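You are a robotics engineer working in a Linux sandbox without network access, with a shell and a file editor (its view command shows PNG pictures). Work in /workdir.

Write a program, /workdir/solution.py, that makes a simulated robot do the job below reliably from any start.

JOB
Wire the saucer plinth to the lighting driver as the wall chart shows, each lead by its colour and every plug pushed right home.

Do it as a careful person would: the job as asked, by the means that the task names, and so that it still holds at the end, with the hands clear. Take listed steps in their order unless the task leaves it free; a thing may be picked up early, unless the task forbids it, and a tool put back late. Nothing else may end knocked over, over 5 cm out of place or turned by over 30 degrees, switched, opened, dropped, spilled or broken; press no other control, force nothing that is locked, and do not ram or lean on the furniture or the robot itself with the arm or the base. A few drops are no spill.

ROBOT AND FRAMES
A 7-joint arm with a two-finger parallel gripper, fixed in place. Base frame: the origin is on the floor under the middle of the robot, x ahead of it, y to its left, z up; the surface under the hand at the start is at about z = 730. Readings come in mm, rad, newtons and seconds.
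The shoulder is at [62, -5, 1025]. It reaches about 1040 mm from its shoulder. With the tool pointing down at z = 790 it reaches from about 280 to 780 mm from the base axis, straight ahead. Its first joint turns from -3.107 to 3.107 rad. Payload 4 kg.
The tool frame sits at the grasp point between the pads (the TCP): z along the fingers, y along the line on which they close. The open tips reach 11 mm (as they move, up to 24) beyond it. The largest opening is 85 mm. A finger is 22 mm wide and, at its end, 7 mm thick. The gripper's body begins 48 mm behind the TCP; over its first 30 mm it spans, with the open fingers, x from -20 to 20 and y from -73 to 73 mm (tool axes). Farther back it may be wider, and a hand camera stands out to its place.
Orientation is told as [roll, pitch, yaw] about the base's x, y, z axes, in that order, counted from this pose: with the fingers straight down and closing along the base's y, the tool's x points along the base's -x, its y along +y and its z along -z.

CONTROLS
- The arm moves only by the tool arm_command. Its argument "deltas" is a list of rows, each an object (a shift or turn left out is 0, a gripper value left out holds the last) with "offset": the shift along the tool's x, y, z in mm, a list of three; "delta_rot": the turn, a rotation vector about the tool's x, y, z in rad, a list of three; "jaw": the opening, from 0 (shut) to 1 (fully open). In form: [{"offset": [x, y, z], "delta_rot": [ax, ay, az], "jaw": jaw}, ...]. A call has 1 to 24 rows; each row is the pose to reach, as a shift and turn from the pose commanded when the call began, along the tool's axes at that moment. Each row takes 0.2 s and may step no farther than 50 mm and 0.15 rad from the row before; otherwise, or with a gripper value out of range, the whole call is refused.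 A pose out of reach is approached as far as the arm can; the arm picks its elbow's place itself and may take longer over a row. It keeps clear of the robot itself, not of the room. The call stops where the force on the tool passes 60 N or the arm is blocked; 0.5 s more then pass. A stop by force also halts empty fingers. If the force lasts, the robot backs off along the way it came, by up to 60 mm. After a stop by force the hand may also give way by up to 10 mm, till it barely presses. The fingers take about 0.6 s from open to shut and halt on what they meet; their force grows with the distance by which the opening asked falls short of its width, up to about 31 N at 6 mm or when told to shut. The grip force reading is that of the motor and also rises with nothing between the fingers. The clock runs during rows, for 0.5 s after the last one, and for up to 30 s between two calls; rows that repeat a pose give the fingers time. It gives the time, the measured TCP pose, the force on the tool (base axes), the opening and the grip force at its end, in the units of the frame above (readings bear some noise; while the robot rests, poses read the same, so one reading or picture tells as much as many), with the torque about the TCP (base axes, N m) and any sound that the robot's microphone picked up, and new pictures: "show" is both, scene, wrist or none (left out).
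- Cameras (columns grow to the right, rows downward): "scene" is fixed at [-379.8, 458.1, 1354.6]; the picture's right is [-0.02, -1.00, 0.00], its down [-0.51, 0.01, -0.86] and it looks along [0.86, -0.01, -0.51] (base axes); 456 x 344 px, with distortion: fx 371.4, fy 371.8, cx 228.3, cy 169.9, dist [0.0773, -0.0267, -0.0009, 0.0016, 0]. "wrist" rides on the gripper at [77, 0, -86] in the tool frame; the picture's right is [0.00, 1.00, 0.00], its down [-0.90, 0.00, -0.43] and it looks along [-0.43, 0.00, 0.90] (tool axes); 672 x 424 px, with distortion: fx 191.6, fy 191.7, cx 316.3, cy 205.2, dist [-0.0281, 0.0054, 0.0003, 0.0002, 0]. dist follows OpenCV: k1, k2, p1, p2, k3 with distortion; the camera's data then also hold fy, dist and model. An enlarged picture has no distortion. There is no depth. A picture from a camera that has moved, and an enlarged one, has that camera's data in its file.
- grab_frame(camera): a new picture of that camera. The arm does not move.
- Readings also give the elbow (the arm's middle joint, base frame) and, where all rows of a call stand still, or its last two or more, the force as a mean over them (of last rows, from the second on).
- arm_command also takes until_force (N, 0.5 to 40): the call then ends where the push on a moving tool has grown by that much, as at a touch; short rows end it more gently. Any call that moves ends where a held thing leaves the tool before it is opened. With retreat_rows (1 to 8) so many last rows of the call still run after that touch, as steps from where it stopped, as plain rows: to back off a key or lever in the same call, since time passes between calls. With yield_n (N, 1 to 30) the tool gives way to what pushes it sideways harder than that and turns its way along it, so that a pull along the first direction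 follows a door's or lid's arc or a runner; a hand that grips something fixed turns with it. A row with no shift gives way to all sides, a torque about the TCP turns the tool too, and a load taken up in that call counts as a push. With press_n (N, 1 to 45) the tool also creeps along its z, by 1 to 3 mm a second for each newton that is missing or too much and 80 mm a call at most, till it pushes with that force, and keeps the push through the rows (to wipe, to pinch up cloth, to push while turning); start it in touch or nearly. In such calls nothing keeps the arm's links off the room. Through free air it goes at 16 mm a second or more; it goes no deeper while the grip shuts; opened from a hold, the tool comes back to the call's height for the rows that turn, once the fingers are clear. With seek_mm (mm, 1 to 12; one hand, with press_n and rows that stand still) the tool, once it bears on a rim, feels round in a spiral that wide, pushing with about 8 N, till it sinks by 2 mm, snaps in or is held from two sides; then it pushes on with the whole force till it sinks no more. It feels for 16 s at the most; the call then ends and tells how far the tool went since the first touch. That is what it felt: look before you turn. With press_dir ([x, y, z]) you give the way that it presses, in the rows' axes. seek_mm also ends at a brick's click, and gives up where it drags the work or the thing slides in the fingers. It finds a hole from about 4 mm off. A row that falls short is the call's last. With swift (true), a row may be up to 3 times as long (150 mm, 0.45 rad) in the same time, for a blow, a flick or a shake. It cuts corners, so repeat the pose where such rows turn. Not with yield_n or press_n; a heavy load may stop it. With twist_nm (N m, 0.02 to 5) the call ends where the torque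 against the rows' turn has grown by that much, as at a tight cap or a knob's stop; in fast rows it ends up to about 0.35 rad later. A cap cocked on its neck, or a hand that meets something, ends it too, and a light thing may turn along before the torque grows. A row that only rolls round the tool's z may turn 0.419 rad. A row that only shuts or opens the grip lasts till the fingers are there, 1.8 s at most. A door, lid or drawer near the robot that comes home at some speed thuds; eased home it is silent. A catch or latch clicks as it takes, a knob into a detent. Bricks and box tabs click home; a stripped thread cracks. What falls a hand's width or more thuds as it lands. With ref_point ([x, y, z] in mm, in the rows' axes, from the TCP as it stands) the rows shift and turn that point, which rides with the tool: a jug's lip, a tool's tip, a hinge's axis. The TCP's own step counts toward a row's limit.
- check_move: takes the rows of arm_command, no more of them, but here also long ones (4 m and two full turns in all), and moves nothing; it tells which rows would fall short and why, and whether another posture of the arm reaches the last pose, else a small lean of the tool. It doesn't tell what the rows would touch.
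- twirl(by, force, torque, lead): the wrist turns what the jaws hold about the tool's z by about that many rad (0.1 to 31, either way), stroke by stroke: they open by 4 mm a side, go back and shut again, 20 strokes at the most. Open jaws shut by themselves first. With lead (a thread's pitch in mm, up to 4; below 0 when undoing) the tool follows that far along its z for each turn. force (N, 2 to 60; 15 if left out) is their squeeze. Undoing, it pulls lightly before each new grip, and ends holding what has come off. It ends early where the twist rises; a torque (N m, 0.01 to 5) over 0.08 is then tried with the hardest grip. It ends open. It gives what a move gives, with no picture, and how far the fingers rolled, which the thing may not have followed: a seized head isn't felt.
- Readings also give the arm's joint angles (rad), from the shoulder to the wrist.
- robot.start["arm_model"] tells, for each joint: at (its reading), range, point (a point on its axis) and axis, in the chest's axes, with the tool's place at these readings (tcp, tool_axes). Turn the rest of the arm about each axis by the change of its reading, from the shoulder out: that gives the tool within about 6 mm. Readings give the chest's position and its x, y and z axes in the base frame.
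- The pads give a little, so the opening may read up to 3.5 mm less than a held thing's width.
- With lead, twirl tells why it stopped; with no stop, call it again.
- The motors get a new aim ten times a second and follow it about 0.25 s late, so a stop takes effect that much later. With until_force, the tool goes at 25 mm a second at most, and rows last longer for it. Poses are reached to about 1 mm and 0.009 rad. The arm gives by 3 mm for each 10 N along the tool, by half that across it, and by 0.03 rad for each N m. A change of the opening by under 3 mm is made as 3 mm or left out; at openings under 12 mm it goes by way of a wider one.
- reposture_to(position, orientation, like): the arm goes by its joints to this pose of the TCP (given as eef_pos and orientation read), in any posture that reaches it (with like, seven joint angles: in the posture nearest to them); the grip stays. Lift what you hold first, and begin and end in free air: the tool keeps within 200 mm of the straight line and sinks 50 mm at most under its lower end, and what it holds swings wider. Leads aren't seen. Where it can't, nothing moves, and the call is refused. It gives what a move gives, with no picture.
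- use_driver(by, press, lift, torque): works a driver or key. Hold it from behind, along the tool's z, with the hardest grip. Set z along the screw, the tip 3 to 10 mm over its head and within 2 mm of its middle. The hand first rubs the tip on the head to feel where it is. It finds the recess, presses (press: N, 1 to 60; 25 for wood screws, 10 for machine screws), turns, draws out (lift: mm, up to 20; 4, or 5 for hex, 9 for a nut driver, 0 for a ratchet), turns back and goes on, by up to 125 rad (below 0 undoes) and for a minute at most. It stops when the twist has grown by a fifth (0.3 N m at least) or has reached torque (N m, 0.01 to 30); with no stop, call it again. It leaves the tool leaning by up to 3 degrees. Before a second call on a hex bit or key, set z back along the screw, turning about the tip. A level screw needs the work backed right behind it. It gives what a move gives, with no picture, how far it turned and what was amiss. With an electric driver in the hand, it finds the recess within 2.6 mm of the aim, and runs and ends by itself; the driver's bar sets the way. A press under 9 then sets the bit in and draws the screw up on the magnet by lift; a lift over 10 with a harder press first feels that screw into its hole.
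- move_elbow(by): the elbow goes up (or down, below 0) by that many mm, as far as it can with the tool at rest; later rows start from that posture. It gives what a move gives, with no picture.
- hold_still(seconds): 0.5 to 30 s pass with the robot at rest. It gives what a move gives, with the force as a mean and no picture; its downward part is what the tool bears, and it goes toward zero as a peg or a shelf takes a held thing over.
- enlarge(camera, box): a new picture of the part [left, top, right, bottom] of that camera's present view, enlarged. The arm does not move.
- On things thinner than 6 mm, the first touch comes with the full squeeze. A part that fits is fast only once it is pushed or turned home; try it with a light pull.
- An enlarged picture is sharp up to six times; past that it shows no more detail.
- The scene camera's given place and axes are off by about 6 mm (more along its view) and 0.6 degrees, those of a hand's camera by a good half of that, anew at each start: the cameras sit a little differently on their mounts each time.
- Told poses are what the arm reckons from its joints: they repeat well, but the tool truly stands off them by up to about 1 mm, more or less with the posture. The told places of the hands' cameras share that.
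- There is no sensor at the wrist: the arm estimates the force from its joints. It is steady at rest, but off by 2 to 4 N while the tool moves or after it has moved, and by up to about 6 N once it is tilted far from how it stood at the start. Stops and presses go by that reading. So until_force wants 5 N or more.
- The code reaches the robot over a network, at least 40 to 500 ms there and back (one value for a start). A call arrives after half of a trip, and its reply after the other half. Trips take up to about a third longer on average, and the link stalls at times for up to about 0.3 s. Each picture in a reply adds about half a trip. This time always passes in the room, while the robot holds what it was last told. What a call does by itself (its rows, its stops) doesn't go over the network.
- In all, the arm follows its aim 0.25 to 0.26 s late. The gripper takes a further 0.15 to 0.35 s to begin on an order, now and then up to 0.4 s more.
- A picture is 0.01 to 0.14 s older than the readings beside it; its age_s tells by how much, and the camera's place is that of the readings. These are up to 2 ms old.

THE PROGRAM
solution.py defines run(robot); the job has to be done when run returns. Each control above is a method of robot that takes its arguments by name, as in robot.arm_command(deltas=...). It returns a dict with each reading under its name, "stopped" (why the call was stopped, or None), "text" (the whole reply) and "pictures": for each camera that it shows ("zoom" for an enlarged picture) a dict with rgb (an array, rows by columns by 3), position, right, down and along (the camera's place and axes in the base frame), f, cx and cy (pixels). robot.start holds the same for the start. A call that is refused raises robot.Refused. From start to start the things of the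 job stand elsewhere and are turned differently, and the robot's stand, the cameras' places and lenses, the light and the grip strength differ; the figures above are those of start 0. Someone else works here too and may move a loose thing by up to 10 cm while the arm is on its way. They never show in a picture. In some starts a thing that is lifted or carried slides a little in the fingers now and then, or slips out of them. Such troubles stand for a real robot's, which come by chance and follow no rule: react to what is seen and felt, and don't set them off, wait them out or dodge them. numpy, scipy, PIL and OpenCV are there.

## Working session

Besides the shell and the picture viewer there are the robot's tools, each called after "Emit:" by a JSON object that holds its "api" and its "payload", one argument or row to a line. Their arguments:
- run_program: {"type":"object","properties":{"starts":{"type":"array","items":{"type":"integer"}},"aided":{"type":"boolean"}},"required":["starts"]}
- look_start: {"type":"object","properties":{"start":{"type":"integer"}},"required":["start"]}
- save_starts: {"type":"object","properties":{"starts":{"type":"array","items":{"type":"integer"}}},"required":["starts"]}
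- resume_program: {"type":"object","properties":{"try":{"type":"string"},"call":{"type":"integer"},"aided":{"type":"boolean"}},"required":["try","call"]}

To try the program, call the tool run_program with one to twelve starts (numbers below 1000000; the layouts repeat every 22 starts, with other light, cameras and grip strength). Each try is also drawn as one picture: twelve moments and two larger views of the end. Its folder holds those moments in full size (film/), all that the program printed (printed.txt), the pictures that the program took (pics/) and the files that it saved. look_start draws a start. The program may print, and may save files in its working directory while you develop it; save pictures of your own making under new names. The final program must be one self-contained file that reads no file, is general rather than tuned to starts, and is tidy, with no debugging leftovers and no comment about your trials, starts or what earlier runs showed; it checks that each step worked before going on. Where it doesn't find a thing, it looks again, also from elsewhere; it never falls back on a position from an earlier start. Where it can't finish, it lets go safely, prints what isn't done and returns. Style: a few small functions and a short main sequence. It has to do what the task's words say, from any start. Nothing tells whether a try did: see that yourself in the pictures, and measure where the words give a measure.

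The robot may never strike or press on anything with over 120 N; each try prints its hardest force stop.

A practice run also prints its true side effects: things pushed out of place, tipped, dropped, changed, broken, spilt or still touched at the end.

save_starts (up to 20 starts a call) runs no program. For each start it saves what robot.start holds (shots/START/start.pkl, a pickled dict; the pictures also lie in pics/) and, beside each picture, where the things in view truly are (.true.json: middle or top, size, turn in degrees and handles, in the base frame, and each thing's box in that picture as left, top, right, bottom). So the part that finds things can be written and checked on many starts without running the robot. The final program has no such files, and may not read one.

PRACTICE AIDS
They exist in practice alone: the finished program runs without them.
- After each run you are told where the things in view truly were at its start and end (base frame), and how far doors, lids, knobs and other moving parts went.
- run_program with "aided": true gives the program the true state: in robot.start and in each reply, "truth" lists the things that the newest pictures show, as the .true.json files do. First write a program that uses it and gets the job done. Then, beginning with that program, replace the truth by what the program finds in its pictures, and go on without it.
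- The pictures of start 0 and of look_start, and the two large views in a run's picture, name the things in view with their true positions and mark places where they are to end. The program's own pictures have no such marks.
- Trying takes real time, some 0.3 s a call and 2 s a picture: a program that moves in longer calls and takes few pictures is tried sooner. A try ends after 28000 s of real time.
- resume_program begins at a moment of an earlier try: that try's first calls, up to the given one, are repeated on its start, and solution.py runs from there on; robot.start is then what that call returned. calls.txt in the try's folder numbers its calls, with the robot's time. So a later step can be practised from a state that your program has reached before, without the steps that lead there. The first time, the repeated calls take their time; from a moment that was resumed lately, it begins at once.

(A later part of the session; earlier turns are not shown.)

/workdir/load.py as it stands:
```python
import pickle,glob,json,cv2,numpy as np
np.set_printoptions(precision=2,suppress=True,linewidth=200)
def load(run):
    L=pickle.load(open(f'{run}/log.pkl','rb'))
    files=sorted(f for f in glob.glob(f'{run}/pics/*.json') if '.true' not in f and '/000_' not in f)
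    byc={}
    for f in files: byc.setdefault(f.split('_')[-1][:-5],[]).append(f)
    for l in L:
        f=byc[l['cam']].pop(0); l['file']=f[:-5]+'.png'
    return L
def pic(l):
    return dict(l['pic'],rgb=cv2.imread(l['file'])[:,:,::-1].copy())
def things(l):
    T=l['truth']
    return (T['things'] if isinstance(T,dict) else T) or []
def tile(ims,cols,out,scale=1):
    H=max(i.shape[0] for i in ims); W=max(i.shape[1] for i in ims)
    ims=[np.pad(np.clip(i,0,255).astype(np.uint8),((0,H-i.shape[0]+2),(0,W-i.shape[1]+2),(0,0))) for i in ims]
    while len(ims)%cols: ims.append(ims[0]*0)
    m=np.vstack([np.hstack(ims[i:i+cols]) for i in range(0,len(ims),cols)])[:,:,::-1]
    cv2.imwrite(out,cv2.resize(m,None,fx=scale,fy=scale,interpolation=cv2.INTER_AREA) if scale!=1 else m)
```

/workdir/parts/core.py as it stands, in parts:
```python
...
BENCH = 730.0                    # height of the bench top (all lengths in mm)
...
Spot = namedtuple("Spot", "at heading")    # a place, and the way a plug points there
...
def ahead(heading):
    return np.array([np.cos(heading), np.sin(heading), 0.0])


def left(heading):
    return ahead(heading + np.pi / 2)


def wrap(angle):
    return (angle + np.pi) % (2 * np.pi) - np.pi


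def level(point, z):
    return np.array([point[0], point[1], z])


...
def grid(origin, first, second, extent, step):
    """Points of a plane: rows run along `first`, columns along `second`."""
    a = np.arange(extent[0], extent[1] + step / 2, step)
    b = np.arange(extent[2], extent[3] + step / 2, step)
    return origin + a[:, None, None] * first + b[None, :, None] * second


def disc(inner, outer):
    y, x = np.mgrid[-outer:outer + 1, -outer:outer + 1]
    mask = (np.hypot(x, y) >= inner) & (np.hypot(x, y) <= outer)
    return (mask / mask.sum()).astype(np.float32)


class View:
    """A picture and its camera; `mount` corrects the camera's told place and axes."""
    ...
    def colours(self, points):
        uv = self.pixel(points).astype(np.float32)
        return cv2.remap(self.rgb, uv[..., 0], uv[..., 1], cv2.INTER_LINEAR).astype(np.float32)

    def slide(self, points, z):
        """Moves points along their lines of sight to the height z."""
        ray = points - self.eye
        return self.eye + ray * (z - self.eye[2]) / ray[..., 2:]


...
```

View /workdir/my/m.png

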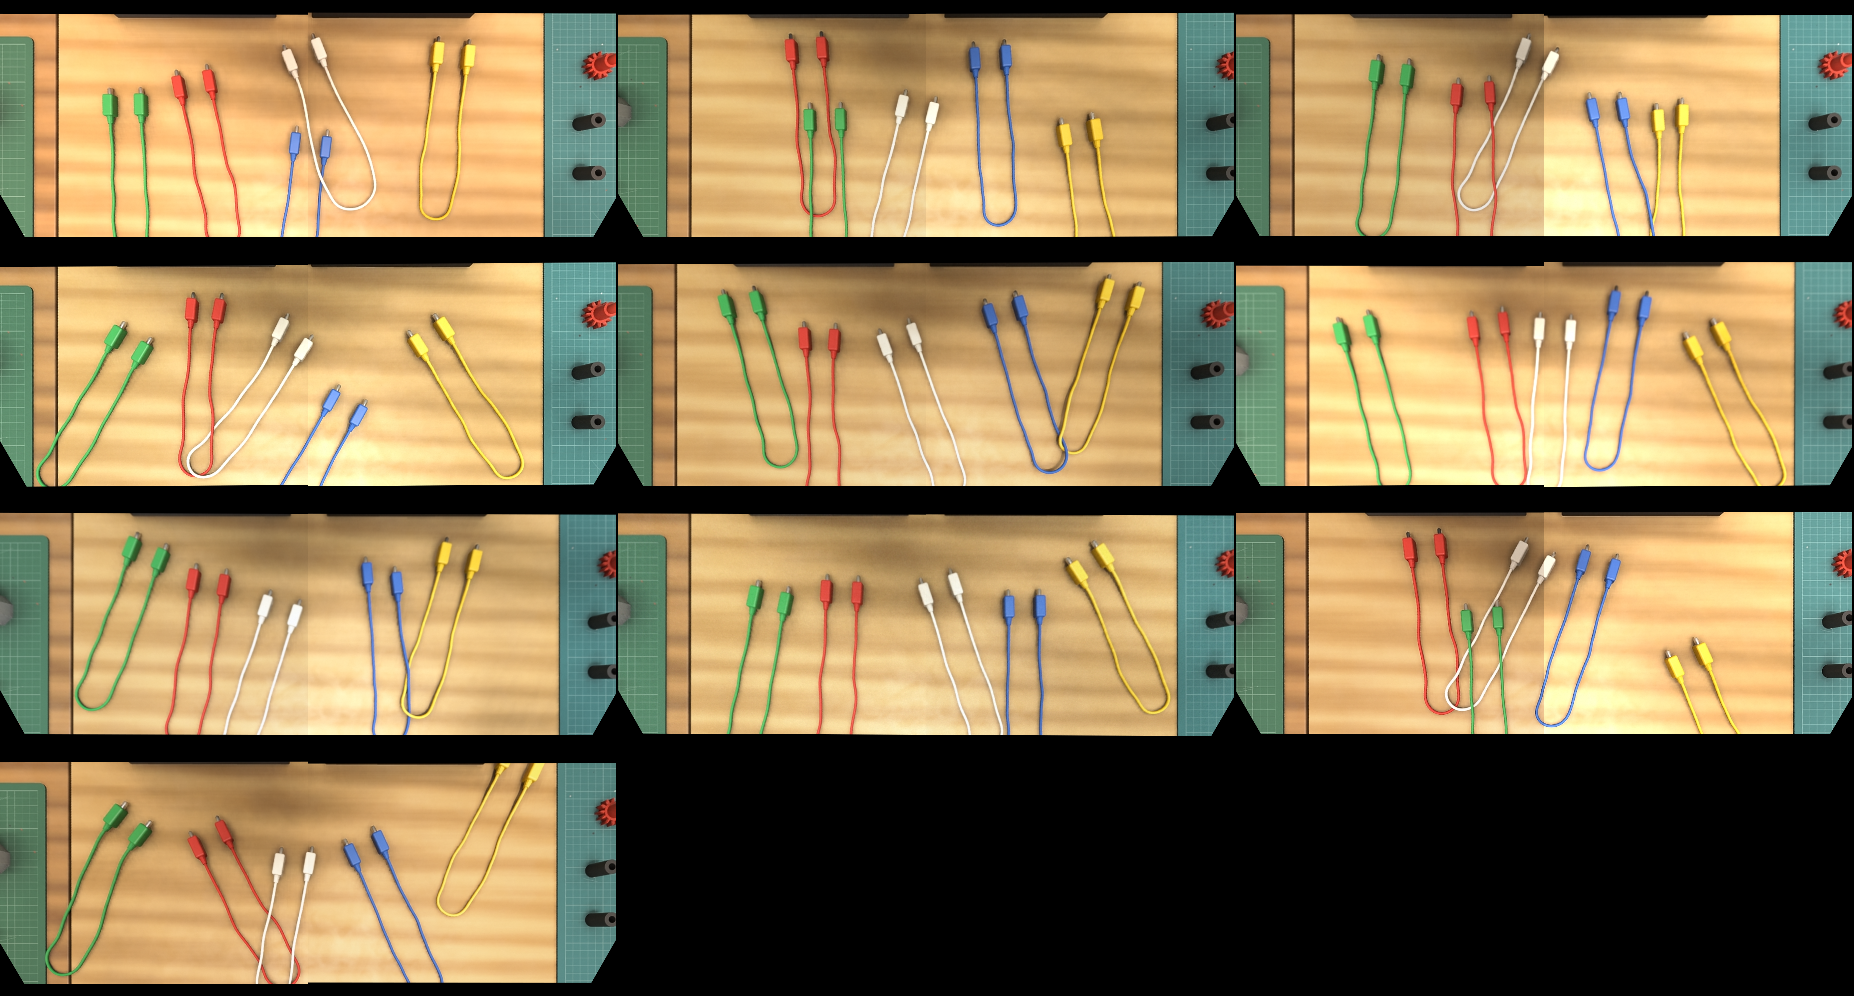

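```bash
cd /workdir && cat > parts/plugs.py <<'EOF'


# ---------------------------------------------------------------- the plugs

HALF, BODY, TIP = 6.5, 13.5, 23.0     # half the plug's width, half its body, its middle to its tip
REST_Z = BENCH + HALF
COLOURS = ["red", "blue", "yellow", "green", "white"]


def ramp(value, zero, one):
    return np.clip((value - zero) / (one - zero), 0, 1)


def paints(rgb):
    """For each lead's colour, how much each pixel has it (0 to 1), judged against the wood."""
    r, g, b = cv2.split(np.log(cv2.GaussianBlur(rgb, (0, 0), 0.7) + 4))
    x, y = g - r, b - g
    wood = (x > -0.5) & (x < -0.08) & (y > -0.75) & (y < -0.22) & (g > 4.2)
    x0, y0, b0 = [np.median(v[wood]) for v in (x, y, b)] if wood.mean() > 0.03 else (-0.26, -0.45, 4.5)
    x, y, b = x - x0, y - y0, b - b0
    lit = ramp(np.maximum(r, np.maximum(g, b + b0)), 3.3, 3.7)
    return {
        "red": lit * ramp(x, -0.25, -0.5),
        "blue": lit * ramp(y, 0.4, 0.7) * ramp(x, 0.25, 0.4),
        "yellow": lit * ramp(y, -0.15, -0.35) * ramp(x, -0.15, -0.05) * ramp(x, 0.45, 0.35),
        "green": lit * ramp(x, 0.3, 0.6) * ramp(y, 0.3, 0.15),
        "white": ramp(y, 0.13, 0.28) * ramp(y, 0.65, 0.5) * ramp(x, 0.4, 0.3) * ramp(x, -0.05, 0.05) * ramp(b, 0.05, 0.3),
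    }


def plug_parts():
    """Corner points of a plug's body and of its sleeve; x points along the pin."""
    signs = np.array(np.meshgrid(*[(-1, 1)] * 3)).reshape(3, -1).T
    body = np.vstack([signs * (np.array([BODY, HALF, HALF]) - 1.2 + 1.2 * bulge) for bulge in np.eye(3)])
    turn = np.linspace(0, 2 * np.pi, 12, endpoint=False)
    rims = [np.c_[np.full(12, x), radius * np.cos(turn), radius * np.sin(turn)] for x, radius in ((-BODY, 4.3), (-TIP, 2.8))]
    return body, np.vstack(rims)


PLUG_PARTS = plug_parts()


def plug_axes(heading, rise=0.0):
    return Rotation.from_euler("yz", [-rise, heading]).as_matrix()


class TopView:
    """A picture laid out on the level of the lying plugs, about `origin`."""

    def __init__(self, view, origin, extent, step):
        self.view, self.step = view, step
        self.frame = np.array([ahead(origin.heading), left(origin.heading)])
        self.points = grid(level(origin.at, REST_Z), *self.frame, extent, step)
        self.rgb = view.colours(self.points)
        self.paint = paints(self.rgb)

    def cell(self, points):
        """Column and row under which points in space show."""
        return ((self.view.slide(points, REST_Z) - self.points[0, 0]) @ self.frame[::-1].T) / self.step


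def overlap(evidence, outlines):
    """The sum of the evidence within the convex outlines, and the area that they cover."""
    corner = np.floor(np.vstack(outlines).min(0)).astype(int) - 1
    width, height = np.ceil(np.vstack(outlines).max(0)).astype(int) + 2 - corner
    mask = np.zeros((4 * height, 4 * width), np.uint8)
    for outline in outlines:
        cv2.fillConvexPoly(mask, cv2.convexHull(np.int32(((outline - corner) * 4 + 1.5) * 16)), 255, shift=4)
    mask = cv2.resize(mask, (width, height), interpolation=cv2.INTER_AREA) / 255
    patch = cv2.getRectSubPix(evidence, (int(width), int(height)), tuple(corner + (np.array([width, height]) - 1) / 2))
    return (mask * patch).sum(), mask.sum()


def climb(score, start, steps, rounds=4):
    """Pattern search for the best score."""
    best, top = np.array(start, float), score(start)
    for shrink in 0.5 ** np.arange(rounds):
        for _ in range(12):
            tries = [best + sign * shrink * move for move in np.diag(steps) for sign in (-1, 1)]
            scores = [score(x) for x in tries]
            if max(scores) <= top:
                break
            best, top = tries[np.argmax(scores)], max(scores)
    return best


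def find_plugs(top, colour):
    """The plugs of one colour that lie in a top view, each with how well it fits."""
    own = top.paint[colour]
    other = np.max([paint for name, paint in top.paint.items() if name != colour], axis=0)
    evidence = np.float32(own - np.clip(1 - own - other, 0, 1))
    radius = int(round(HALF / top.step))
    density = cv2.filter2D(own, -1, disc(0, radius)) + cv2.filter2D(own, -1, disc(0, 2 * radius))
    density[cv2.filter2D(own, -1, disc(3 * radius, 4 * radius)) > 0.45] = 0

    def fit(x, parts=PLUG_PARTS):
        return overlap(evidence, [top.cell(level(x, REST_Z) + part @ plug_axes(x[2]).T) for part in parts])

    plugs = []
    for _ in range(4):
        if density.max() < 0.9:
            break
        peak = top.points.reshape(-1, 3)[density.argmax()]
        heading = max(np.arange(0, 2 * np.pi, 0.2), key=lambda h: fit([*peak[:2], h])[0])
        both = [climb(lambda x: fit(x)[0], [*peak[:2], h], [2, 2, 0.12]) for h in (heading, heading + np.pi)]
        x = max(both, key=lambda x: fit(x)[0])
        plug = Spot(level(x, REST_Z), wrap(x[2]))
        quality = np.divide(*fit(x))
        if quality > 0.45 and all(np.linalg.norm(plug.at - p.at) > 10 for p, _ in plugs):
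            plugs.append((plug, quality))
        offset = top.points - plug.at
        taken = (abs(offset @ ahead(plug.heading)) < TIP) & (abs(offset @ left(plug.heading)) < 11)
        density[taken | (np.linalg.norm(top.points - peak, axis=2) < 6)] = 0
    return plugs
EOF
cat > t5.py <<'EOF'
from load import *
import sys,time
exec(open('parts/core.py').read()+open('parts/plugs.py').read())
COL=dict(red=(255,0,0),blue=(0,80,255),yellow=(255,255,0),green=(0,255,0),white=(255,255,255))
def painted(top): return sum(top.paint[c][...,None]*np.array(COL[c]) for c in COL)
ims=[];E={'over':[],'near':[]}
t0=time.time()
for s in (0,1,3,4,5,6,7,9,15,19):
    L=load(f'runs/007_start{s}')
    T={}
    for l in L:
        for t in things(l):
            if 'plug' in t['name']: T[tuple(t['centre'])]=t
    k=0
    for l in L:
        if l['cam']!='zoom' or l['tag'] not in E: continue
        d,p=[Spot(*b) for b in l['hand']['boxes']]
        v=View(pic(l),l['hand']['mount'])
        if l['tag']=='over':
            top=TopView(v,Spot((d.at+p.at)/2,d.heading),(-290,0,*[(-380,20),(-20,380)][k]),1); k+=1
            cols=COLOURS
        else:
            ax=l['hand']['axes']; h=np.arctan2(-ax[0,1],ax[1,1]); c=l['hand']['at']-25*ahead(h)
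            top=TopView(v,Spot(c,h),(-50,40,-50,50),0.5); cols=COLOURS
        if l['tag']=='over' and s in (0,6,9,15): ims.append(np.hstack([top.rgb,painted(top)])[::-1])
        for c in cols:
            for plug,q in find_plugs(top,c):
                t=min([t for t in T.values() if t['name']==c+' plug'],key=lambda t:np.linalg.norm(t['centre']-plug.at))
                e=plug.at-t['centre']; h=np.radians(t['yaw']+90)
                e=[e@ahead(h),e@left(h),np.degrees(wrap(plug.heading-h)),q]
                if abs(e[0])>3 or abs(e[1])>2 or abs(e[2])>6 or q<0.65: print(s,l['tag'],c,np.array(e))
                else: E[l['tag']].append(e)
for k,v in E.items(): print(k,len(v),np.mean(v,0),np.std(v,0))
print(time.time()-t0)
tile(ims,2,'my/m.png')
EOF
python3 t5.py
```

```text
0 over red [ -75.8  -507.2    33.67    0.99]
0 over blue [ -2.07   5.88 -35.71   1.  ]
0 over yellow [-0.62 -1.89  0.39  0.64]
0 over yellow [-1.04 -1.43  1.25  0.49]
0 over white [-0.77 -2.58 -3.4   0.51]
0 over white [ 2.4  15.64 67.84  1.  ]
0 over blue [-1.81 -6.56 26.08  1.  ]
0 over white [-12.86 -11.86  45.59   1.  ]
0 over white [-1.1  -1.35 -1.68  0.6 ]
0 near green [ 0.73 -2.22 -2.46  0.78]
0 near green [ -1.63  14.97 130.28   1.  ]
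0 near white [ 0.23 -2.93 -3.97  0.69]
0 near blue [  -1.02   -3.96 -166.43    0.55]
0 near white [-200.32    7.12  169.15    1.  ]
1 over blue [ 0.3  -0.61 -2.3   0.57]
1 over blue [ 1.01 -0.5  -3.16  0.6 ]
1 over yellow [-0.11 -0.58 -0.57  0.57]
1 over white [-129.29   11.67  -68.67    1.  ]
1 over green [-127.47  204.77  178.89    0.67]
1 over green [ 84.28 200.65 165.51   0.66]
3 over red [   5.08 -457.17   41.24    1.  ]
3 over blue [-0.73 -1.48 -1.14  0.59]
3 over blue [-0.97 -0.1  -0.56  0.62]
3 over yellow [-1.21 -0.38 -0.17  0.63]
3 over white [0.22 0.38 1.34 0.63]
3 over green [ -0.71 157.67 171.65   0.65]
3 over green [-201.9   128.63   19.06    0.63]
3 over white [0.31 0.62 2.2  0.59]
3 near red [  -5.58  -15.78 -101.52    1.  ]
3 near blue [ -0.69 -17.2   96.17   1.  ]
4 over red [  91.39 -494.14 -121.75    0.99]
4 over yellow [-0.23 -0.36 -0.65  0.57]
4 over green [-22.87 129.96  24.96   0.59]
4 over green [-198.73   23.9    38.62    0.6 ]
4 over white [-0.88  1.36  1.34  0.56]
5 over red [  72.   -500.91   49.24    1.  ]
5 over blue [-0.08 -1.31 -2.13  0.54]
5 over blue [ 0.56 -1.3  -3.99  0.54]
5 over yellow [ 0.59 -0.81  0.79  0.59]
5 over yellow [ 0.9  -0.85 -0.07  0.51]
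5 over white [ 9.62 14.47 59.53  1.  ]
5 over green [-163.57  160.18   13.1     0.63]
5 over green [ 27.32 110.7  154.8    0.55]
5 over white [-108.66  -13.34   70.79    0.76]
6 over blue [ 0.81 -0.69 -4.06  0.56]
6 over blue [ 0.76 -0.65 -3.2   0.59]
6 over yellow [ 0.52 -1.95 -1.53  0.6 ]
6 over white [-189.05   16.65 -146.23    0.99]
6 over white [-169.96    7.01 -160.55    0.97]
6 near red [ 8.59 19.54 91.01  1.  ]
6 near red [  2.99   9.36 -92.14   1.  ]
6 near white [  5.27  -8.85 -13.5    1.  ]
7 over blue [ 0.25 -2.89 -6.    0.55]
7 over blue [-1.13 -1.74 -1.7   0.57]
7 over white [ -8.09 -14.56 132.5    1.  ]
7 over white [ -6.76  15.31 146.25   1.  ]
7 over green [-244.58   34.28   21.05    0.69]
7 over green [ -66.34  107.64 -175.19    0.71]
7 near green [ -3.03  14.89 -31.89   1.  ]
9 over blue [-0.58 -0.32 -1.02  0.53]
9 over blue [-0.7  -0.45 -1.88  0.6 ]
9 over yellow [-0.6  -0.34  0.21  0.59]
9 over yellow [-0.63 -0.64  1.07  0.52]
9 over green [  24.12  139.21 -177.48    0.66]
9 over green [-174.26   97.45   17.9     0.64]
9 over white [ -75.49  -18.68 -108.35    0.96]
9 near white [-58.52 -18.34  70.69   0.6 ]
15 over yellow [-0.2  -1.77 -0.25  0.64]
15 over yellow [ 0.2  -1.55 -2.25  0.5 ]
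15 over white [1.4  1.55 2.48 0.58]
15 over green [105.95 246.38 164.66   0.61]
15 over green [-97.76 262.76  -5.4    0.6 ]
15 over white [0.78 1.21 2.48 0.53]
15 near white [ -7.16  19.34 104.95   0.99]
15 near white [ -2.8    4.1  165.77   0.8 ]
15 near white [-54.16  14.93 174.17   1.  ]
19 over red [-193.1  -480.68 -115.33    1.  ]
19 over blue [ 0.21 -1.97 -2.94  0.53]
19 over blue [ 0.31 -0.72  1.36  0.56]
19 over green [ -54.09   92.98 -152.31    0.55]
19 over green [-212.03    2.8  -153.84    0.65]
19 near red [-0.14 -2.12 -0.36  0.87]
19 near blue [ 0.56 -2.71 -2.65  0.73]
19 near white [ -2.62  16.17 129.94   0.78]
over 70 [-0.04  0.18  0.59  0.77] [0.55 0.7  0.96 0.06]
near 95 [ 0.53 -0.02 -0.27  0.85] [0.66 0.83 0.76 0.09]
15.376705646514893
```

```bash
cd /workdir && ls && cat parts/core.py
```

```text
base.py
load.py
mont.py
my
parts
pics
runs
shots
solution.py
start0
t1.py
t2.py
t3.py
t4.py
t5.py
"""Wires the saucer plinth to the lighting driver, lead by lead, as the wall chart shows."""
from collections import namedtuple
from itertools import combinations

import cv2
import numpy as np
from scipy.optimize import least_squares
from scipy.spatial.transform import Rotation

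BENCH = 730.0                    # height of the bench top (all lengths in mm)
SOCKET_Z, PITCH = BENCH + 27, 38.0
SAUCER_Z, SAUCER_BACK = BENCH + 120, 107.0
LEAN = np.radians(12)            # the fingers lean forward by this much, for reach
UP = np.array([0.0, 0.0, 1.0])
TOOL_DOWN = np.diag([-1.0, 1.0, -1.0])

Spot = namedtuple("Spot", "at heading")    # a place, and the way a plug points there


class Stuck(Exception):
    """The job cannot go on."""


# ---------------------------------------------------------------- geometry

def ahead(heading):
    return np.array([np.cos(heading), np.sin(heading), 0.0])


def left(heading):
    return ahead(heading + np.pi / 2)


def wrap(angle):
    return (angle + np.pi) % (2 * np.pi) - np.pi


def level(point, z):
    return np.array([point[0], point[1], z])


def facing(heading, lean=LEAN):
    """Tool axes with the fingers down, leaning forward, and the camera behind them."""
    return Rotation.from_euler("xyz", [0, -lean, heading]).as_matrix() @ TOOL_DOWN


def grid(origin, first, second, extent, step):
    """Points of a plane: rows run along `first`, columns along `second`."""
    a = np.arange(extent[0], extent[1] + step / 2, step)
    b = np.arange(extent[2], extent[3] + step / 2, step)
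    return origin + a[:, None, None] * first + b[None, :, None] * second


def disc(inner, outer):
    y, x = np.mgrid[-outer:outer + 1, -outer:outer + 1]
    mask = (np.hypot(x, y) >= inner) & (np.hypot(x, y) <= outer)
    return (mask / mask.sum()).astype(np.float32)


class View:
    """A picture and its camera; `mount` corrects the camera's told place and axes."""

    def __init__(self, picture, mount=np.zeros(6)):
        self.picture, self.rgb = picture, picture.get("rgb")
        told = np.array([picture["right"], picture["down"], picture["along"]]).T
        self.eye = picture["position"] + told @ mount[:3]
        self.axes = told @ Rotation.from_rotvec(mount[3:]).as_matrix()
        self.centre = np.array([picture["cx"], picture["cy"]])

    def pixel(self, points):
        q = (points - self.eye) @ self.axes
        xy = q[..., :2] / np.maximum(q[..., 2:], 1)
        k1, k2 = self.picture.get("dist", (0, 0))[:2]
        r2 = np.minimum((xy ** 2).sum(-1, keepdims=True), 5)
        return self.centre + self.picture["f"] * xy * (1 + k1 * r2 + k2 * r2 ** 2)

    def colours(self, points):
        uv = self.pixel(points).astype(np.float32)
        return cv2.remap(self.rgb, uv[..., 0], uv[..., 1], cv2.INTER_LINEAR).astype(np.float32)

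    def slide(self, points, z):
        """Moves points along their lines of sight to the height z."""
        ray = points - self.eye
        return self.eye + ray * (z - self.eye[2]) / ray[..., 2:]


# ---------------------------------------------------------------- the arm

class Hand:
    """Moves the tool to poses in the base frame and takes pictures with its camera."""

    def __init__(self, robot):
        self.robot, self.mount = robot, np.zeros(6)
        self.note(robot.start)
        self.aim, self.aim_axes = self.at, self.axes
        self.lens = robot.start["pictures"]["wrist"]
        camera = View(self.lens)
        self.eye = self.axes.T @ (camera.eye - self.at)
        self.eye_axes = self.axes.T @ camera.axes

    def note(self, reply):
        self.reply, self.at = reply, np.array(reply["eef_pos"], float)
        self.axes = Rotation.from_euler("xyz", reply["orientation"]).as_matrix() @ TOOL_DOWN

    def move(self, to=None, axes=None, gap=None, step=35, rest=0, **options):
        """Goes in a straight line; tells whether it got there without a stop."""
        to = self.aim if to is None else to
        axes = self.aim_axes if axes is None else axes
        shift = self.aim_axes.T @ (to - self.aim)
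        turn = Rotation.from_matrix(self.aim_axes.T @ axes).as_rotvec()
        count = int(np.clip(max(np.linalg.norm(shift) / step, np.linalg.norm(turn) / 0.135) + 1, 1, 24 - rest))
        parts = [k / count for k in range(1, count + 1)] + [1.0] * rest
        jaw = {} if gap is None else {"jaw": gap / 85}
        rows = [dict(offset=list(shift * k), delta_rot=list(turn * k), **jaw) for k in parts]
        self.note(self.robot.arm_command(deltas=rows, **options))
        if "out of reach" in self.reply["text"]:
            self.aim, self.aim_axes = self.at, self.axes
            return False
        if self.reply["stopped"]:
            line = to - self.aim
            done = (self.at - self.aim) @ line / max(line @ line, 1e-6)
            self.aim = self.aim + done * line
            self.aim_axes = self.aim_axes @ Rotation.from_rotvec(turn * np.clip(done, 0, 1)).as_matrix()
            return False
        self.aim, self.aim_axes = to, axes
        return True

    def look(self, points):
        """An enlarged picture of the hand camera that takes in these points."""
        axes = self.axes @ self.eye_axes
        plain = dict(self.lens, position=self.at + self.axes @ self.eye, right=axes[:, 0], down=axes[:, 1], along=axes[:, 2])
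        size = np.array(self.lens["rgb"].shape[1::-1])
        uv = np.clip(View(plain, self.mount).pixel(np.reshape(points, (-1, 3))), 0, size)
        span = size * np.clip((np.ptp(uv, axis=0) / size).max(), 1 / 6, 0.8)
        corner = np.clip((uv.min(0) + uv.max(0) - span) / 2, 0, size - span)
        box = [int(v) for v in np.r_[corner, corner + span]]
        return View(self.robot.enlarge(camera="wrist", box=box)["pictures"]["zoom"], self.mount)

    def flip_wrist(self, heading):
        """Takes the posture in which the last joint has room to turn either way."""
        place = level(430 * ahead(heading), BENCH + 310)
        self.move(place, gap=85)
        for side in (-1, 1):
            like = [-heading, 0.4, 0.6 * side, 1.5, 2.6 * side, -1.3, 0]
            like[0] = heading
            try:
                self.note(self.robot.reposture_to(position=list(place), orientation=[0, 0, heading], like=like))
            except self.robot.Refused:
                continue
            self.aim, self.aim_axes = place, facing(heading, 0)
            if abs(self.reply["joint angles"][6]) < 1.5:
                return
        raise Stuck("the wrist cannot take its working posture")


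# ---------------------------------------------------------------- the sockets

def find_saucer(view):
    """The place of an orange dome amid a pale disc, or None."""
    points = grid(UP * SAUCER_Z, ahead(0), left(0), (-300, 1000, -1000, 1000), 3)
    rgb = view.colours(points)
    r, g, b = cv2.split(rgb)
    orange = (b < 0.5 * r) & (g < 0.75 * r) & (g > 0.3 * r) & (r > 90)
    pale = (rgb.min(2) > 0.75 * rgb.max(2)) & (g > 90)
    score = cv2.filter2D(np.float32(orange), -1, disc(0, 6)) * cv2.filter2D(np.float32(pale), -1, disc(10, 16))
    return points.reshape(-1, 3)[score.argmax()] if score.max() > 0.6 else None


def find_rings(view, near):
    """Points on the lines of sight to the socket rings on an upright face about `near`."""
    points = grid(near.at, UP, left(near.heading), (-70, 70, -170, 170), 0.5)
    grey = cv2.GaussianBlur(view.colours(points).mean(2), (0, 0), 1)
    ring = cv2.GaussianBlur(np.pad(disc(7, 15), 5), (0, 0), 1.2)
    score = np.pad(cv2.matchTemplate(grey, ring * 1e4, cv2.TM_CCOEFF_NORMED), 20)
    rings = []
    for i, j in np.argwhere((score > 0.6) & (score == cv2.dilate(score, np.ones((21, 21))))):
        weight = np.maximum(score[i - 2:i + 3, j - 2:j + 3] - 0.85 * score[i, j], 0)
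        rings.append(np.tensordot(weight, points[i - 2:i + 3, j - 2:j + 3]) / weight.sum())
    return view.slide(np.reshape(rings, (-1, 3)), SOCKET_Z)


def sockets_of(box):
    return box.at + np.outer(np.arange(2, -3, -1) * PITCH, left(box.heading))


def find_box(view, near):
    """The middle of a row of five rings, or None."""
    rings = find_rings(view, near)
    for a, b in combinations(rings, 2):
        across = (a - b) * np.sign((a - b) @ left(near.heading))
        box = Spot((a + b) / 2, np.arctan2(-across[0], across[1]))
        misses = np.linalg.norm(sockets_of(box)[:, None] - rings, axis=2).min(1)
        if misses.max() < 5 and np.linalg.norm(box.at - near.at) < 110:
            return box
    return None


def view_face(hand, box, turn=0.0, lean=0.35, back=115, height=95):
    heading = box.heading + turn
    hand.move(box.at - back * ahead(heading) + height * UP, facing(heading, lean))
    return hand.look(grid(box.at, UP, left(box.heading), (-20, 20, -100, 100), 40))


def search_box(hand, guesses, name):
    for guess in guesses:
        for back, height in ((190, 150), (150, 190)):
            box = find_box(view_face(hand, guess, 0, 0.45, back, height), guess)
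            if box:
                return box
    raise Stuck(f"the {name} was not found")


def calibrate(hand, boxes):
    """Looks at both rows of sockets from several sides; fits them and the camera's mount."""
    sights = []
    for index, box in enumerate(boxes):
        for turn, lean, back, height in ((0.55, 0.35, 90, 85), (0, LEAN, 45, 95), (-0.55, 0.35, 90, 85)):
            view = view_face(hand, box, turn, lean, back, height)
            for ring in find_rings(view, box):
                misses = np.linalg.norm(sockets_of(box) - ring, axis=1)
                if misses.min() < 12:
                    sights.append((index, misses.argmin(), view.picture, view.pixel(ring)))
    if len(sights) < 16:
        raise Stuck("too few sockets were seen")

    def unpack(x):
        return x[:6], [Spot(level(v, SOCKET_Z), v[2]) for v in x[6:].reshape(-1, 3)]

    def errors(x):
        mount, fitted = unpack(x)
        rows = [sockets_of(box) for box in fitted]
        off = [(View(picture, mount).pixel(rows[i][k]) - uv) * 700 / picture["f"] for i, k, picture, uv in sights]
        return np.r_[np.ravel(off), mount[:3] / 3, mount[3:] / 0.006]

    start = np.r_[np.zeros(6), np.ravel([[*box.at[:2], box.heading] for box in boxes])]
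    fit = least_squares(errors, start, loss="soft_l1", f_scale=2, x_scale="jac")
    hand.mount, boxes = unpack(fit.x)
    print('CAL', len(sights), hand.mount[:3].round(2), np.degrees(hand.mount[3:]).round(2), 'rms', fit.fun[:-6].std().round(2), [(b.at.round(1), np.degrees(b.heading).round(1)) for b in boxes])  #DBG
    return boxes


def survey(hand):
    """Finds the plinth by its saucer and the driver beside it; returns (driver, plinth)."""
    saucer = find_saucer(View(hand.robot.start["pictures"]["scene"]))
    if saucer is None:
        raise Stuck("no saucer")
    heading = np.arctan2(saucer[1], saucer[0])
    hand.flip_wrist(heading)
    turns = [heading, heading + 0.4, heading - 0.4]
    plinth = search_box(hand, [Spot(level(saucer, SOCKET_Z) - SAUCER_BACK * ahead(h), h) for h in turns], "plinth")
    sides = [260, 340, -260, -340]
    driver = search_box(hand, [Spot(plinth.at + s * left(plinth.heading), plinth.heading) for s in sides], "driver")
    return calibrate(hand, [driver, plinth])
```

```bash
cd /workdir && for f in parts/plugs.py parts/devlog.py parts/collect.py parts/flip.py load.py t5.py mont.py; do echo "=== $f"; cat $f; done; ls runs
```

```text
=== parts/plugs.py


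# ---------------------------------------------------------------- the plugs

HALF, BODY, TIP = 6.5, 13.5, 23.0     # half the plug's width, half its body, its middle to its tip
REST_Z = BENCH + HALF
COLOURS = ["red", "blue", "yellow", "green", "white"]


def ramp(value, zero, one):
    return np.clip((value - zero) / (one - zero), 0, 1)


def paints(rgb):
    """For each lead's colour, how much each pixel has it (0 to 1), judged against the wood."""
    r, g, b = cv2.split(np.log(cv2.GaussianBlur(rgb, (0, 0), 0.7) + 4))
    x, y = g - r, b - g
    wood = (x > -0.5) & (x < -0.08) & (y > -0.75) & (y < -0.22) & (g > 4.2)
    x0, y0, b0 = [np.median(v[wood]) for v in (x, y, b)] if wood.mean() > 0.03 else (-0.26, -0.45, 4.5)
    x, y, b = x - x0, y - y0, b - b0
    lit = ramp(np.maximum(r, np.maximum(g, b + b0)), 3.3, 3.7)
    return {
        "red": lit * ramp(x, -0.25, -0.5),
        "blue": lit * ramp(y, 0.4, 0.7) * ramp(x, 0.25, 0.4),
        "yellow": lit * ramp(y, -0.15, -0.35) * ramp(x, -0.15, -0.05) * ramp(x, 0.45, 0.35),
        "green": lit * ramp(x, 0.3, 0.6) * ramp(y, 0.3, 0.15),
        "white": ramp(y, 0.13, 0.28) * ramp(y, 0.65, 0.5) * ramp(x, 0.4, 0.3) * ramp(x, -0.05, 0.05) * ramp(b, 0.05, 0.3),
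    }


def plug_parts():
    """Corner points of a plug's body and of its sleeve; x points along the pin."""
    signs = np.array(np.meshgrid(*[(-1, 1)] * 3)).reshape(3, -1).T
    body = np.vstack([signs * (np.array([BODY, HALF, HALF]) - 1.2 + 1.2 * bulge) for bulge in np.eye(3)])
    turn = np.linspace(0, 2 * np.pi, 12, endpoint=False)
    rims = [np.c_[np.full(12, x), radius * np.cos(turn), radius * np.sin(turn)] for x, radius in ((-BODY, 4.3), (-TIP, 2.8))]
    return body, np.vstack(rims)


PLUG_PARTS = plug_parts()


def plug_axes(heading, rise=0.0):
    return Rotation.from_euler("yz", [-rise, heading]).as_matrix()


class TopView:
    """A picture laid out on the level of the lying plugs, about `origin`."""

    def __init__(self, view, origin, extent, step):
        self.view, self.step = view, step
        self.frame = np.array([ahead(origin.heading), left(origin.heading)])
        self.points = grid(level(origin.at, REST_Z), *self.frame, extent, step)
        self.rgb = view.colours(self.points)
        self.paint = paints(self.rgb)

    def cell(self, points):
        """Column and row under which points in space show."""
        return ((self.view.slide(points, REST_Z) - self.points[0, 0]) @ self.frame[::-1].T) / self.step


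def overlap(evidence, outlines):
    """The sum of the evidence within the convex outlines, and the area that they cover."""
    corner = np.floor(np.vstack(outlines).min(0)).astype(int) - 1
    width, height = np.ceil(np.vstack(outlines).max(0)).astype(int) + 2 - corner
    mask = np.zeros((4 * height, 4 * width), np.uint8)
    for outline in outlines:
        cv2.fillConvexPoly(mask, cv2.convexHull(np.int32(((outline - corner) * 4 + 1.5) * 16)), 255, shift=4)
    mask = cv2.resize(mask, (width, height), interpolation=cv2.INTER_AREA) / 255
    patch = cv2.getRectSubPix(evidence, (int(width), int(height)), tuple(corner + (np.array([width, height]) - 1) / 2))
    return (mask * patch).sum(), mask.sum()


def climb(score, start, steps, rounds=4):
    """Pattern search for the best score."""
    best, top = np.array(start, float), score(start)
    for shrink in 0.5 ** np.arange(rounds):
        for _ in range(12):
            tries = [best + sign * shrink * move for move in np.diag(steps) for sign in (-1, 1)]
            scores = [score(x) for x in tries]
            if max(scores) <= top:
                break
            best, top = tries[np.argmax(scores)], max(scores)
    return best


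def find_plugs(top, colour):
    """The plugs of one colour that lie in a top view, each with how well it fits."""
    own = top.paint[colour]
    other = np.max([paint for name, paint in top.paint.items() if name != colour], axis=0)
    evidence = np.float32(own - np.clip(1 - own - other, 0, 1))
    radius = int(round(HALF / top.step))
    density = cv2.filter2D(own, -1, disc(0, radius)) + cv2.filter2D(own, -1, disc(0, 2 * radius))
    density[cv2.filter2D(own, -1, disc(3 * radius, 4 * radius)) > 0.45] = 0

    def fit(x, parts=PLUG_PARTS):
        return overlap(evidence, [top.cell(level(x, REST_Z) + part @ plug_axes(x[2]).T) for part in parts])

    plugs = []
    for _ in range(4):
        if density.max() < 0.9:
            break
        peak = top.points.reshape(-1, 3)[density.argmax()]
        heading = max(np.arange(0, 2 * np.pi, 0.2), key=lambda h: fit([*peak[:2], h])[0])
        both = [climb(lambda x: fit(x)[0], [*peak[:2], h], [2, 2, 0.12]) for h in (heading, heading + np.pi)]
        x = max(both, key=lambda x: fit(x)[0])
        plug = Spot(level(x, REST_Z), wrap(x[2]))
        quality = np.divide(*fit(x))
        if quality > 0.45 and all(np.linalg.norm(plug.at - p.at) > 10 for p, _ in plugs):
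            plugs.append((plug, quality))
        offset = top.points - plug.at
        taken = (abs(offset @ ahead(plug.heading)) < TIP) & (abs(offset @ left(plug.heading)) < 11)
        density[taken | (np.linalg.norm(top.points - peak, axis=2) < 6)] = 0
    return plugs
=== parts/devlog.py


import pickle as _pk, os as _os
class _Spy:
    def __init__(s, robot):
        s._r = robot; s.start = robot.start; s.Refused = robot.Refused; s.log = []; s.tag = ''; s.n = 0
    def __getattr__(s, name):
        f = getattr(s._r, name)
        def call(**kw):
            r = f(**kw); s.n += 1
            for cam, p in r.get('pictures', {}).items():
                s.log.append(dict(cam=cam, n=s.n, tag=s.tag, pic={k: v for k, v in p.items() if k != 'rgb'}, truth=r.get('truth'), hand=getattr(s,'state',lambda:None)()))
            if 'eef_pos' in r and name != 'enlarge':
                extra = {k: v for k, v in r.items() if k not in ('time_s','eef_pos','orientation','force','ft_torque','gripper_width','grasp_force','joint angles','elbow','stopped','text','pictures','truth','chest position','chest axes','mean force') and not k.startswith('joints allow')}
                print('  .', s.n, r['time_s'], r['eef_pos'], r['orientation'], 'F', r['force'], 'w', r['gripper_width'], r['grasp_force'], 'q4567', r['joint angles'][3:], {k:str(v)[:70] for k,v in extra.items()} or '')
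            s.last = r
            return r
        return call
_run = run
_Hand_init = Hand.__init__
def _init(self, robot):
    _Hand_init(self, robot)
    robot.state = lambda: dict(at=self.at, axes=self.axes, mount=self.mount, boxes=[tuple(b) for b in getattr(self,'boxes',[])])
Hand.__init__ = _init
def run(robot):
    np.set_printoptions(precision=2, suppress=True, linewidth=200)
    spy = _Spy(robot)
    try:
        _run(spy)
    finally:
        _pk.dump(spy.log, open('log.pkl', 'wb'))
=== parts/collect.py


def run(robot):
    hand = Hand(robot)
    hand.boxes = driver, plinth = survey(hand)
    h = (driver.heading + plinth.heading) / 2
    mid = level((driver.at + plinth.at) / 2, BENCH)
    robot.tag = 'over'
    hand.move(mid - 140 * ahead(h) + 260 * UP, facing(h, 0))
    for a, b in ((-380, 20), (-20, 380)):
        hand.look(grid(mid, ahead(h), left(h), (-280, 0, a, b), 20))
    robot.tag = 'near'
    T = robot.grab_frame(camera='wrist')['truth']
    T = T['things'] if isinstance(T, dict) else T
    for c in ('green', 'red', 'white', 'blue', 'yellow'):
        t = [t for t in T if t['name'] == c + ' plug'][0]
        hh = np.radians(t['yaw'] + 90); p = np.array(t['centre'])
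        hand.move(p + 80 * UP + 25 * ahead(hh), facing(hh), gap=30)
        hand.look(grid(p, ahead(hh), left(hh), (-50, 40, -50, 50), 10))
    hand.move(hand.aim + 50 * UP)
=== parts/flip.py


def run(robot):
    hand = Hand(robot)
    saucer = find_saucer(View(hand.robot.start["pictures"]["scene"]))
    heading = np.arctan2(saucer[1], saucer[0]-60)
    for reach, z in ((370,1040),(420,1040),(420,1100),(470,1040)):
        place = level(reach * ahead(heading)+[60,0,0], z)
        hand.move(place, gap=85)
        for side in (-1, 1):
            like = [heading+0.45*side, 0.45, 0.8 * side, 1.55, 2.8 * side, -1.3, 0.4*side]
            try:
                hand.note(robot.reposture_to(position=list(place), orientation=[0, 0, heading], like=like))
                print('OK',reach,z,side,hand.reply['joint angles'],hand.reply['time_s']); return
            except robot.Refused as e:
                print(reach,z,side,hand.reply['joint angles'],str(e)[:300])
=== load.py
import pickle,glob,json,cv2,numpy as np
np.set_printoptions(precision=2,suppress=True,linewidth=200)
def load(run):
    L=pickle.load(open(f'{run}/log.pkl','rb'))
    files=sorted(f for f in glob.glob(f'{run}/pics/*.json') if '.true' not in f and '/000_' not in f)
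    byc={}
    for f in files: byc.setdefault(f.split('_')[-1][:-5],[]).append(f)
    for l in L:
        f=byc[l['cam']].pop(0); l['file']=f[:-5]+'.png'
    return L
def pic(l):
    return dict(l['pic'],rgb=cv2.imread(l['file'])[:,:,::-1].copy())
def things(l):
    T=l['truth']
    return (T['things'] if isinstance(T,dict) else T) or []
def tile(ims,cols,out,scale=1):
    H=max(i.shape[0] for i in ims); W=max(i.shape[1] for i in ims)
    ims=[np.pad(np.clip(i,0,255).astype(np.uint8),((0,H-i.shape[0]+2),(0,W-i.shape[1]+2),(0,0))) for i in ims]
    while len(ims)%cols: ims.append(ims[0]*0)
    m=np.vstack([np.hstack(ims[i:i+cols]) for i in range(0,len(ims),cols)])[:,:,::-1]
    cv2.imwrite(out,cv2.resize(m,None,fx=scale,fy=scale,interpolation=cv2.INTER_AREA) if scale!=1 else m)
=== t5.py
from load import *
import sys,time
exec(open('parts/core.py').read()+open('parts/plugs.py').read())
COL=dict(red=(255,0,0),blue=(0,80,255),yellow=(255,255,0),green=(0,255,0),white=(255,255,255))
def painted(top): return sum(top.paint[c][...,None]*np.array(COL[c]) for c in COL)
ims=[];E={'over':[],'near':[]}
t0=time.time()
for s in (0,1,3,4,5,6,7,9,15,19):
    L=load(f'runs/007_start{s}')
    T={}
    for l in L:
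        for t in things(l):
            if 'plug' in t['name']: T[tuple(t['centre'])]=t
    k=0
    for l in L:
        if l['cam']!='zoom' or l['tag'] not in E: continue
        d,p=[Spot(*b) for b in l['hand']['boxes']]
        v=View(pic(l),l['hand']['mount'])
        if l['tag']=='over':
            top=TopView(v,Spot((d.at+p.at)/2,d.heading),(-290,0,*[(-380,20),(-20,380)][k]),1); k+=1
            cols=COLOURS
        else:
            ax=l['hand']['axes']; h=np.arctan2(-ax[0,1],ax[1,1]); c=l['hand']['at']-25*ahead(h)
            top=TopView(v,Spot(c,h),(-50,40,-50,50),0.5); cols=COLOURS
        if l['tag']=='over' and s in (0,6,9,15): ims.append(np.hstack([top.rgb,painted(top)])[::-1])
        for c in cols:
            for plug,q in find_plugs(top,c):
                t=min([t for t in T.values() if t['name']==c+' plug'],key=lambda t:np.linalg.norm(t['centre']-plug.at))
                e=plug.at-t['centre']; h=np.radians(t['yaw']+90)
                e=[e@ahead(h),e@left(h),np.degrees(wrap(plug.heading-h)),q]
                if abs(e[0])>3 or abs(e[1])>2 or abs(e[2])>6 or q<0.65: print(s,l['tag'],c,np.array(e))
                else: E[l['tag']].append(e)
for k,v in E.items(): print(k,len(v),np.mean(v,0),np.std(v,0))
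print(time.time()-t0)
tile(ims,2,'my/m.png')
=== mont.py
import sys,cv2,numpy as np
out=sys.argv[1]; cols=int(sys.argv[2]); W,H=map(int,sys.argv[3].split('x'))
ims=[]
for f in sys.argv[4:]:
    im=cv2.imread(f); s=min(W/im.shape[1],H/im.shape[0]); im=cv2.resize(im,None,fx=s,fy=s,interpolation=cv2.INTER_AREA if s<1 else cv2.INTER_CUBIC)
    c=np.zeros((H,W,3),np.uint8); c[:min(H,im.shape[0]),:min(W,im.shape[1])]=im[:H,:W]
    p=f.split('/'); lab=(p[1] if p[0]=='runs' else '')+' '+p[-1][:-4]
    cv2.putText(c,lab,(4,14),0,0.45,(255,0,255),1); ims.append(c)
while len(ims)%cols: ims.append(np.zeros((H,W,3),np.uint8))
cv2.imwrite(out,np.vstack([np.hstack(ims[i:i+cols]) for i in range(0,len(ims),cols)]))
003_start0
004_start0
005_start0
006_start0
007_start0
007_start1
007_start13
007_start15
007_start19
007_start2
007_start3
007_start4
007_start5
007_start6
007_start7
007_start9
008_start13
008_start14
008_start2
```

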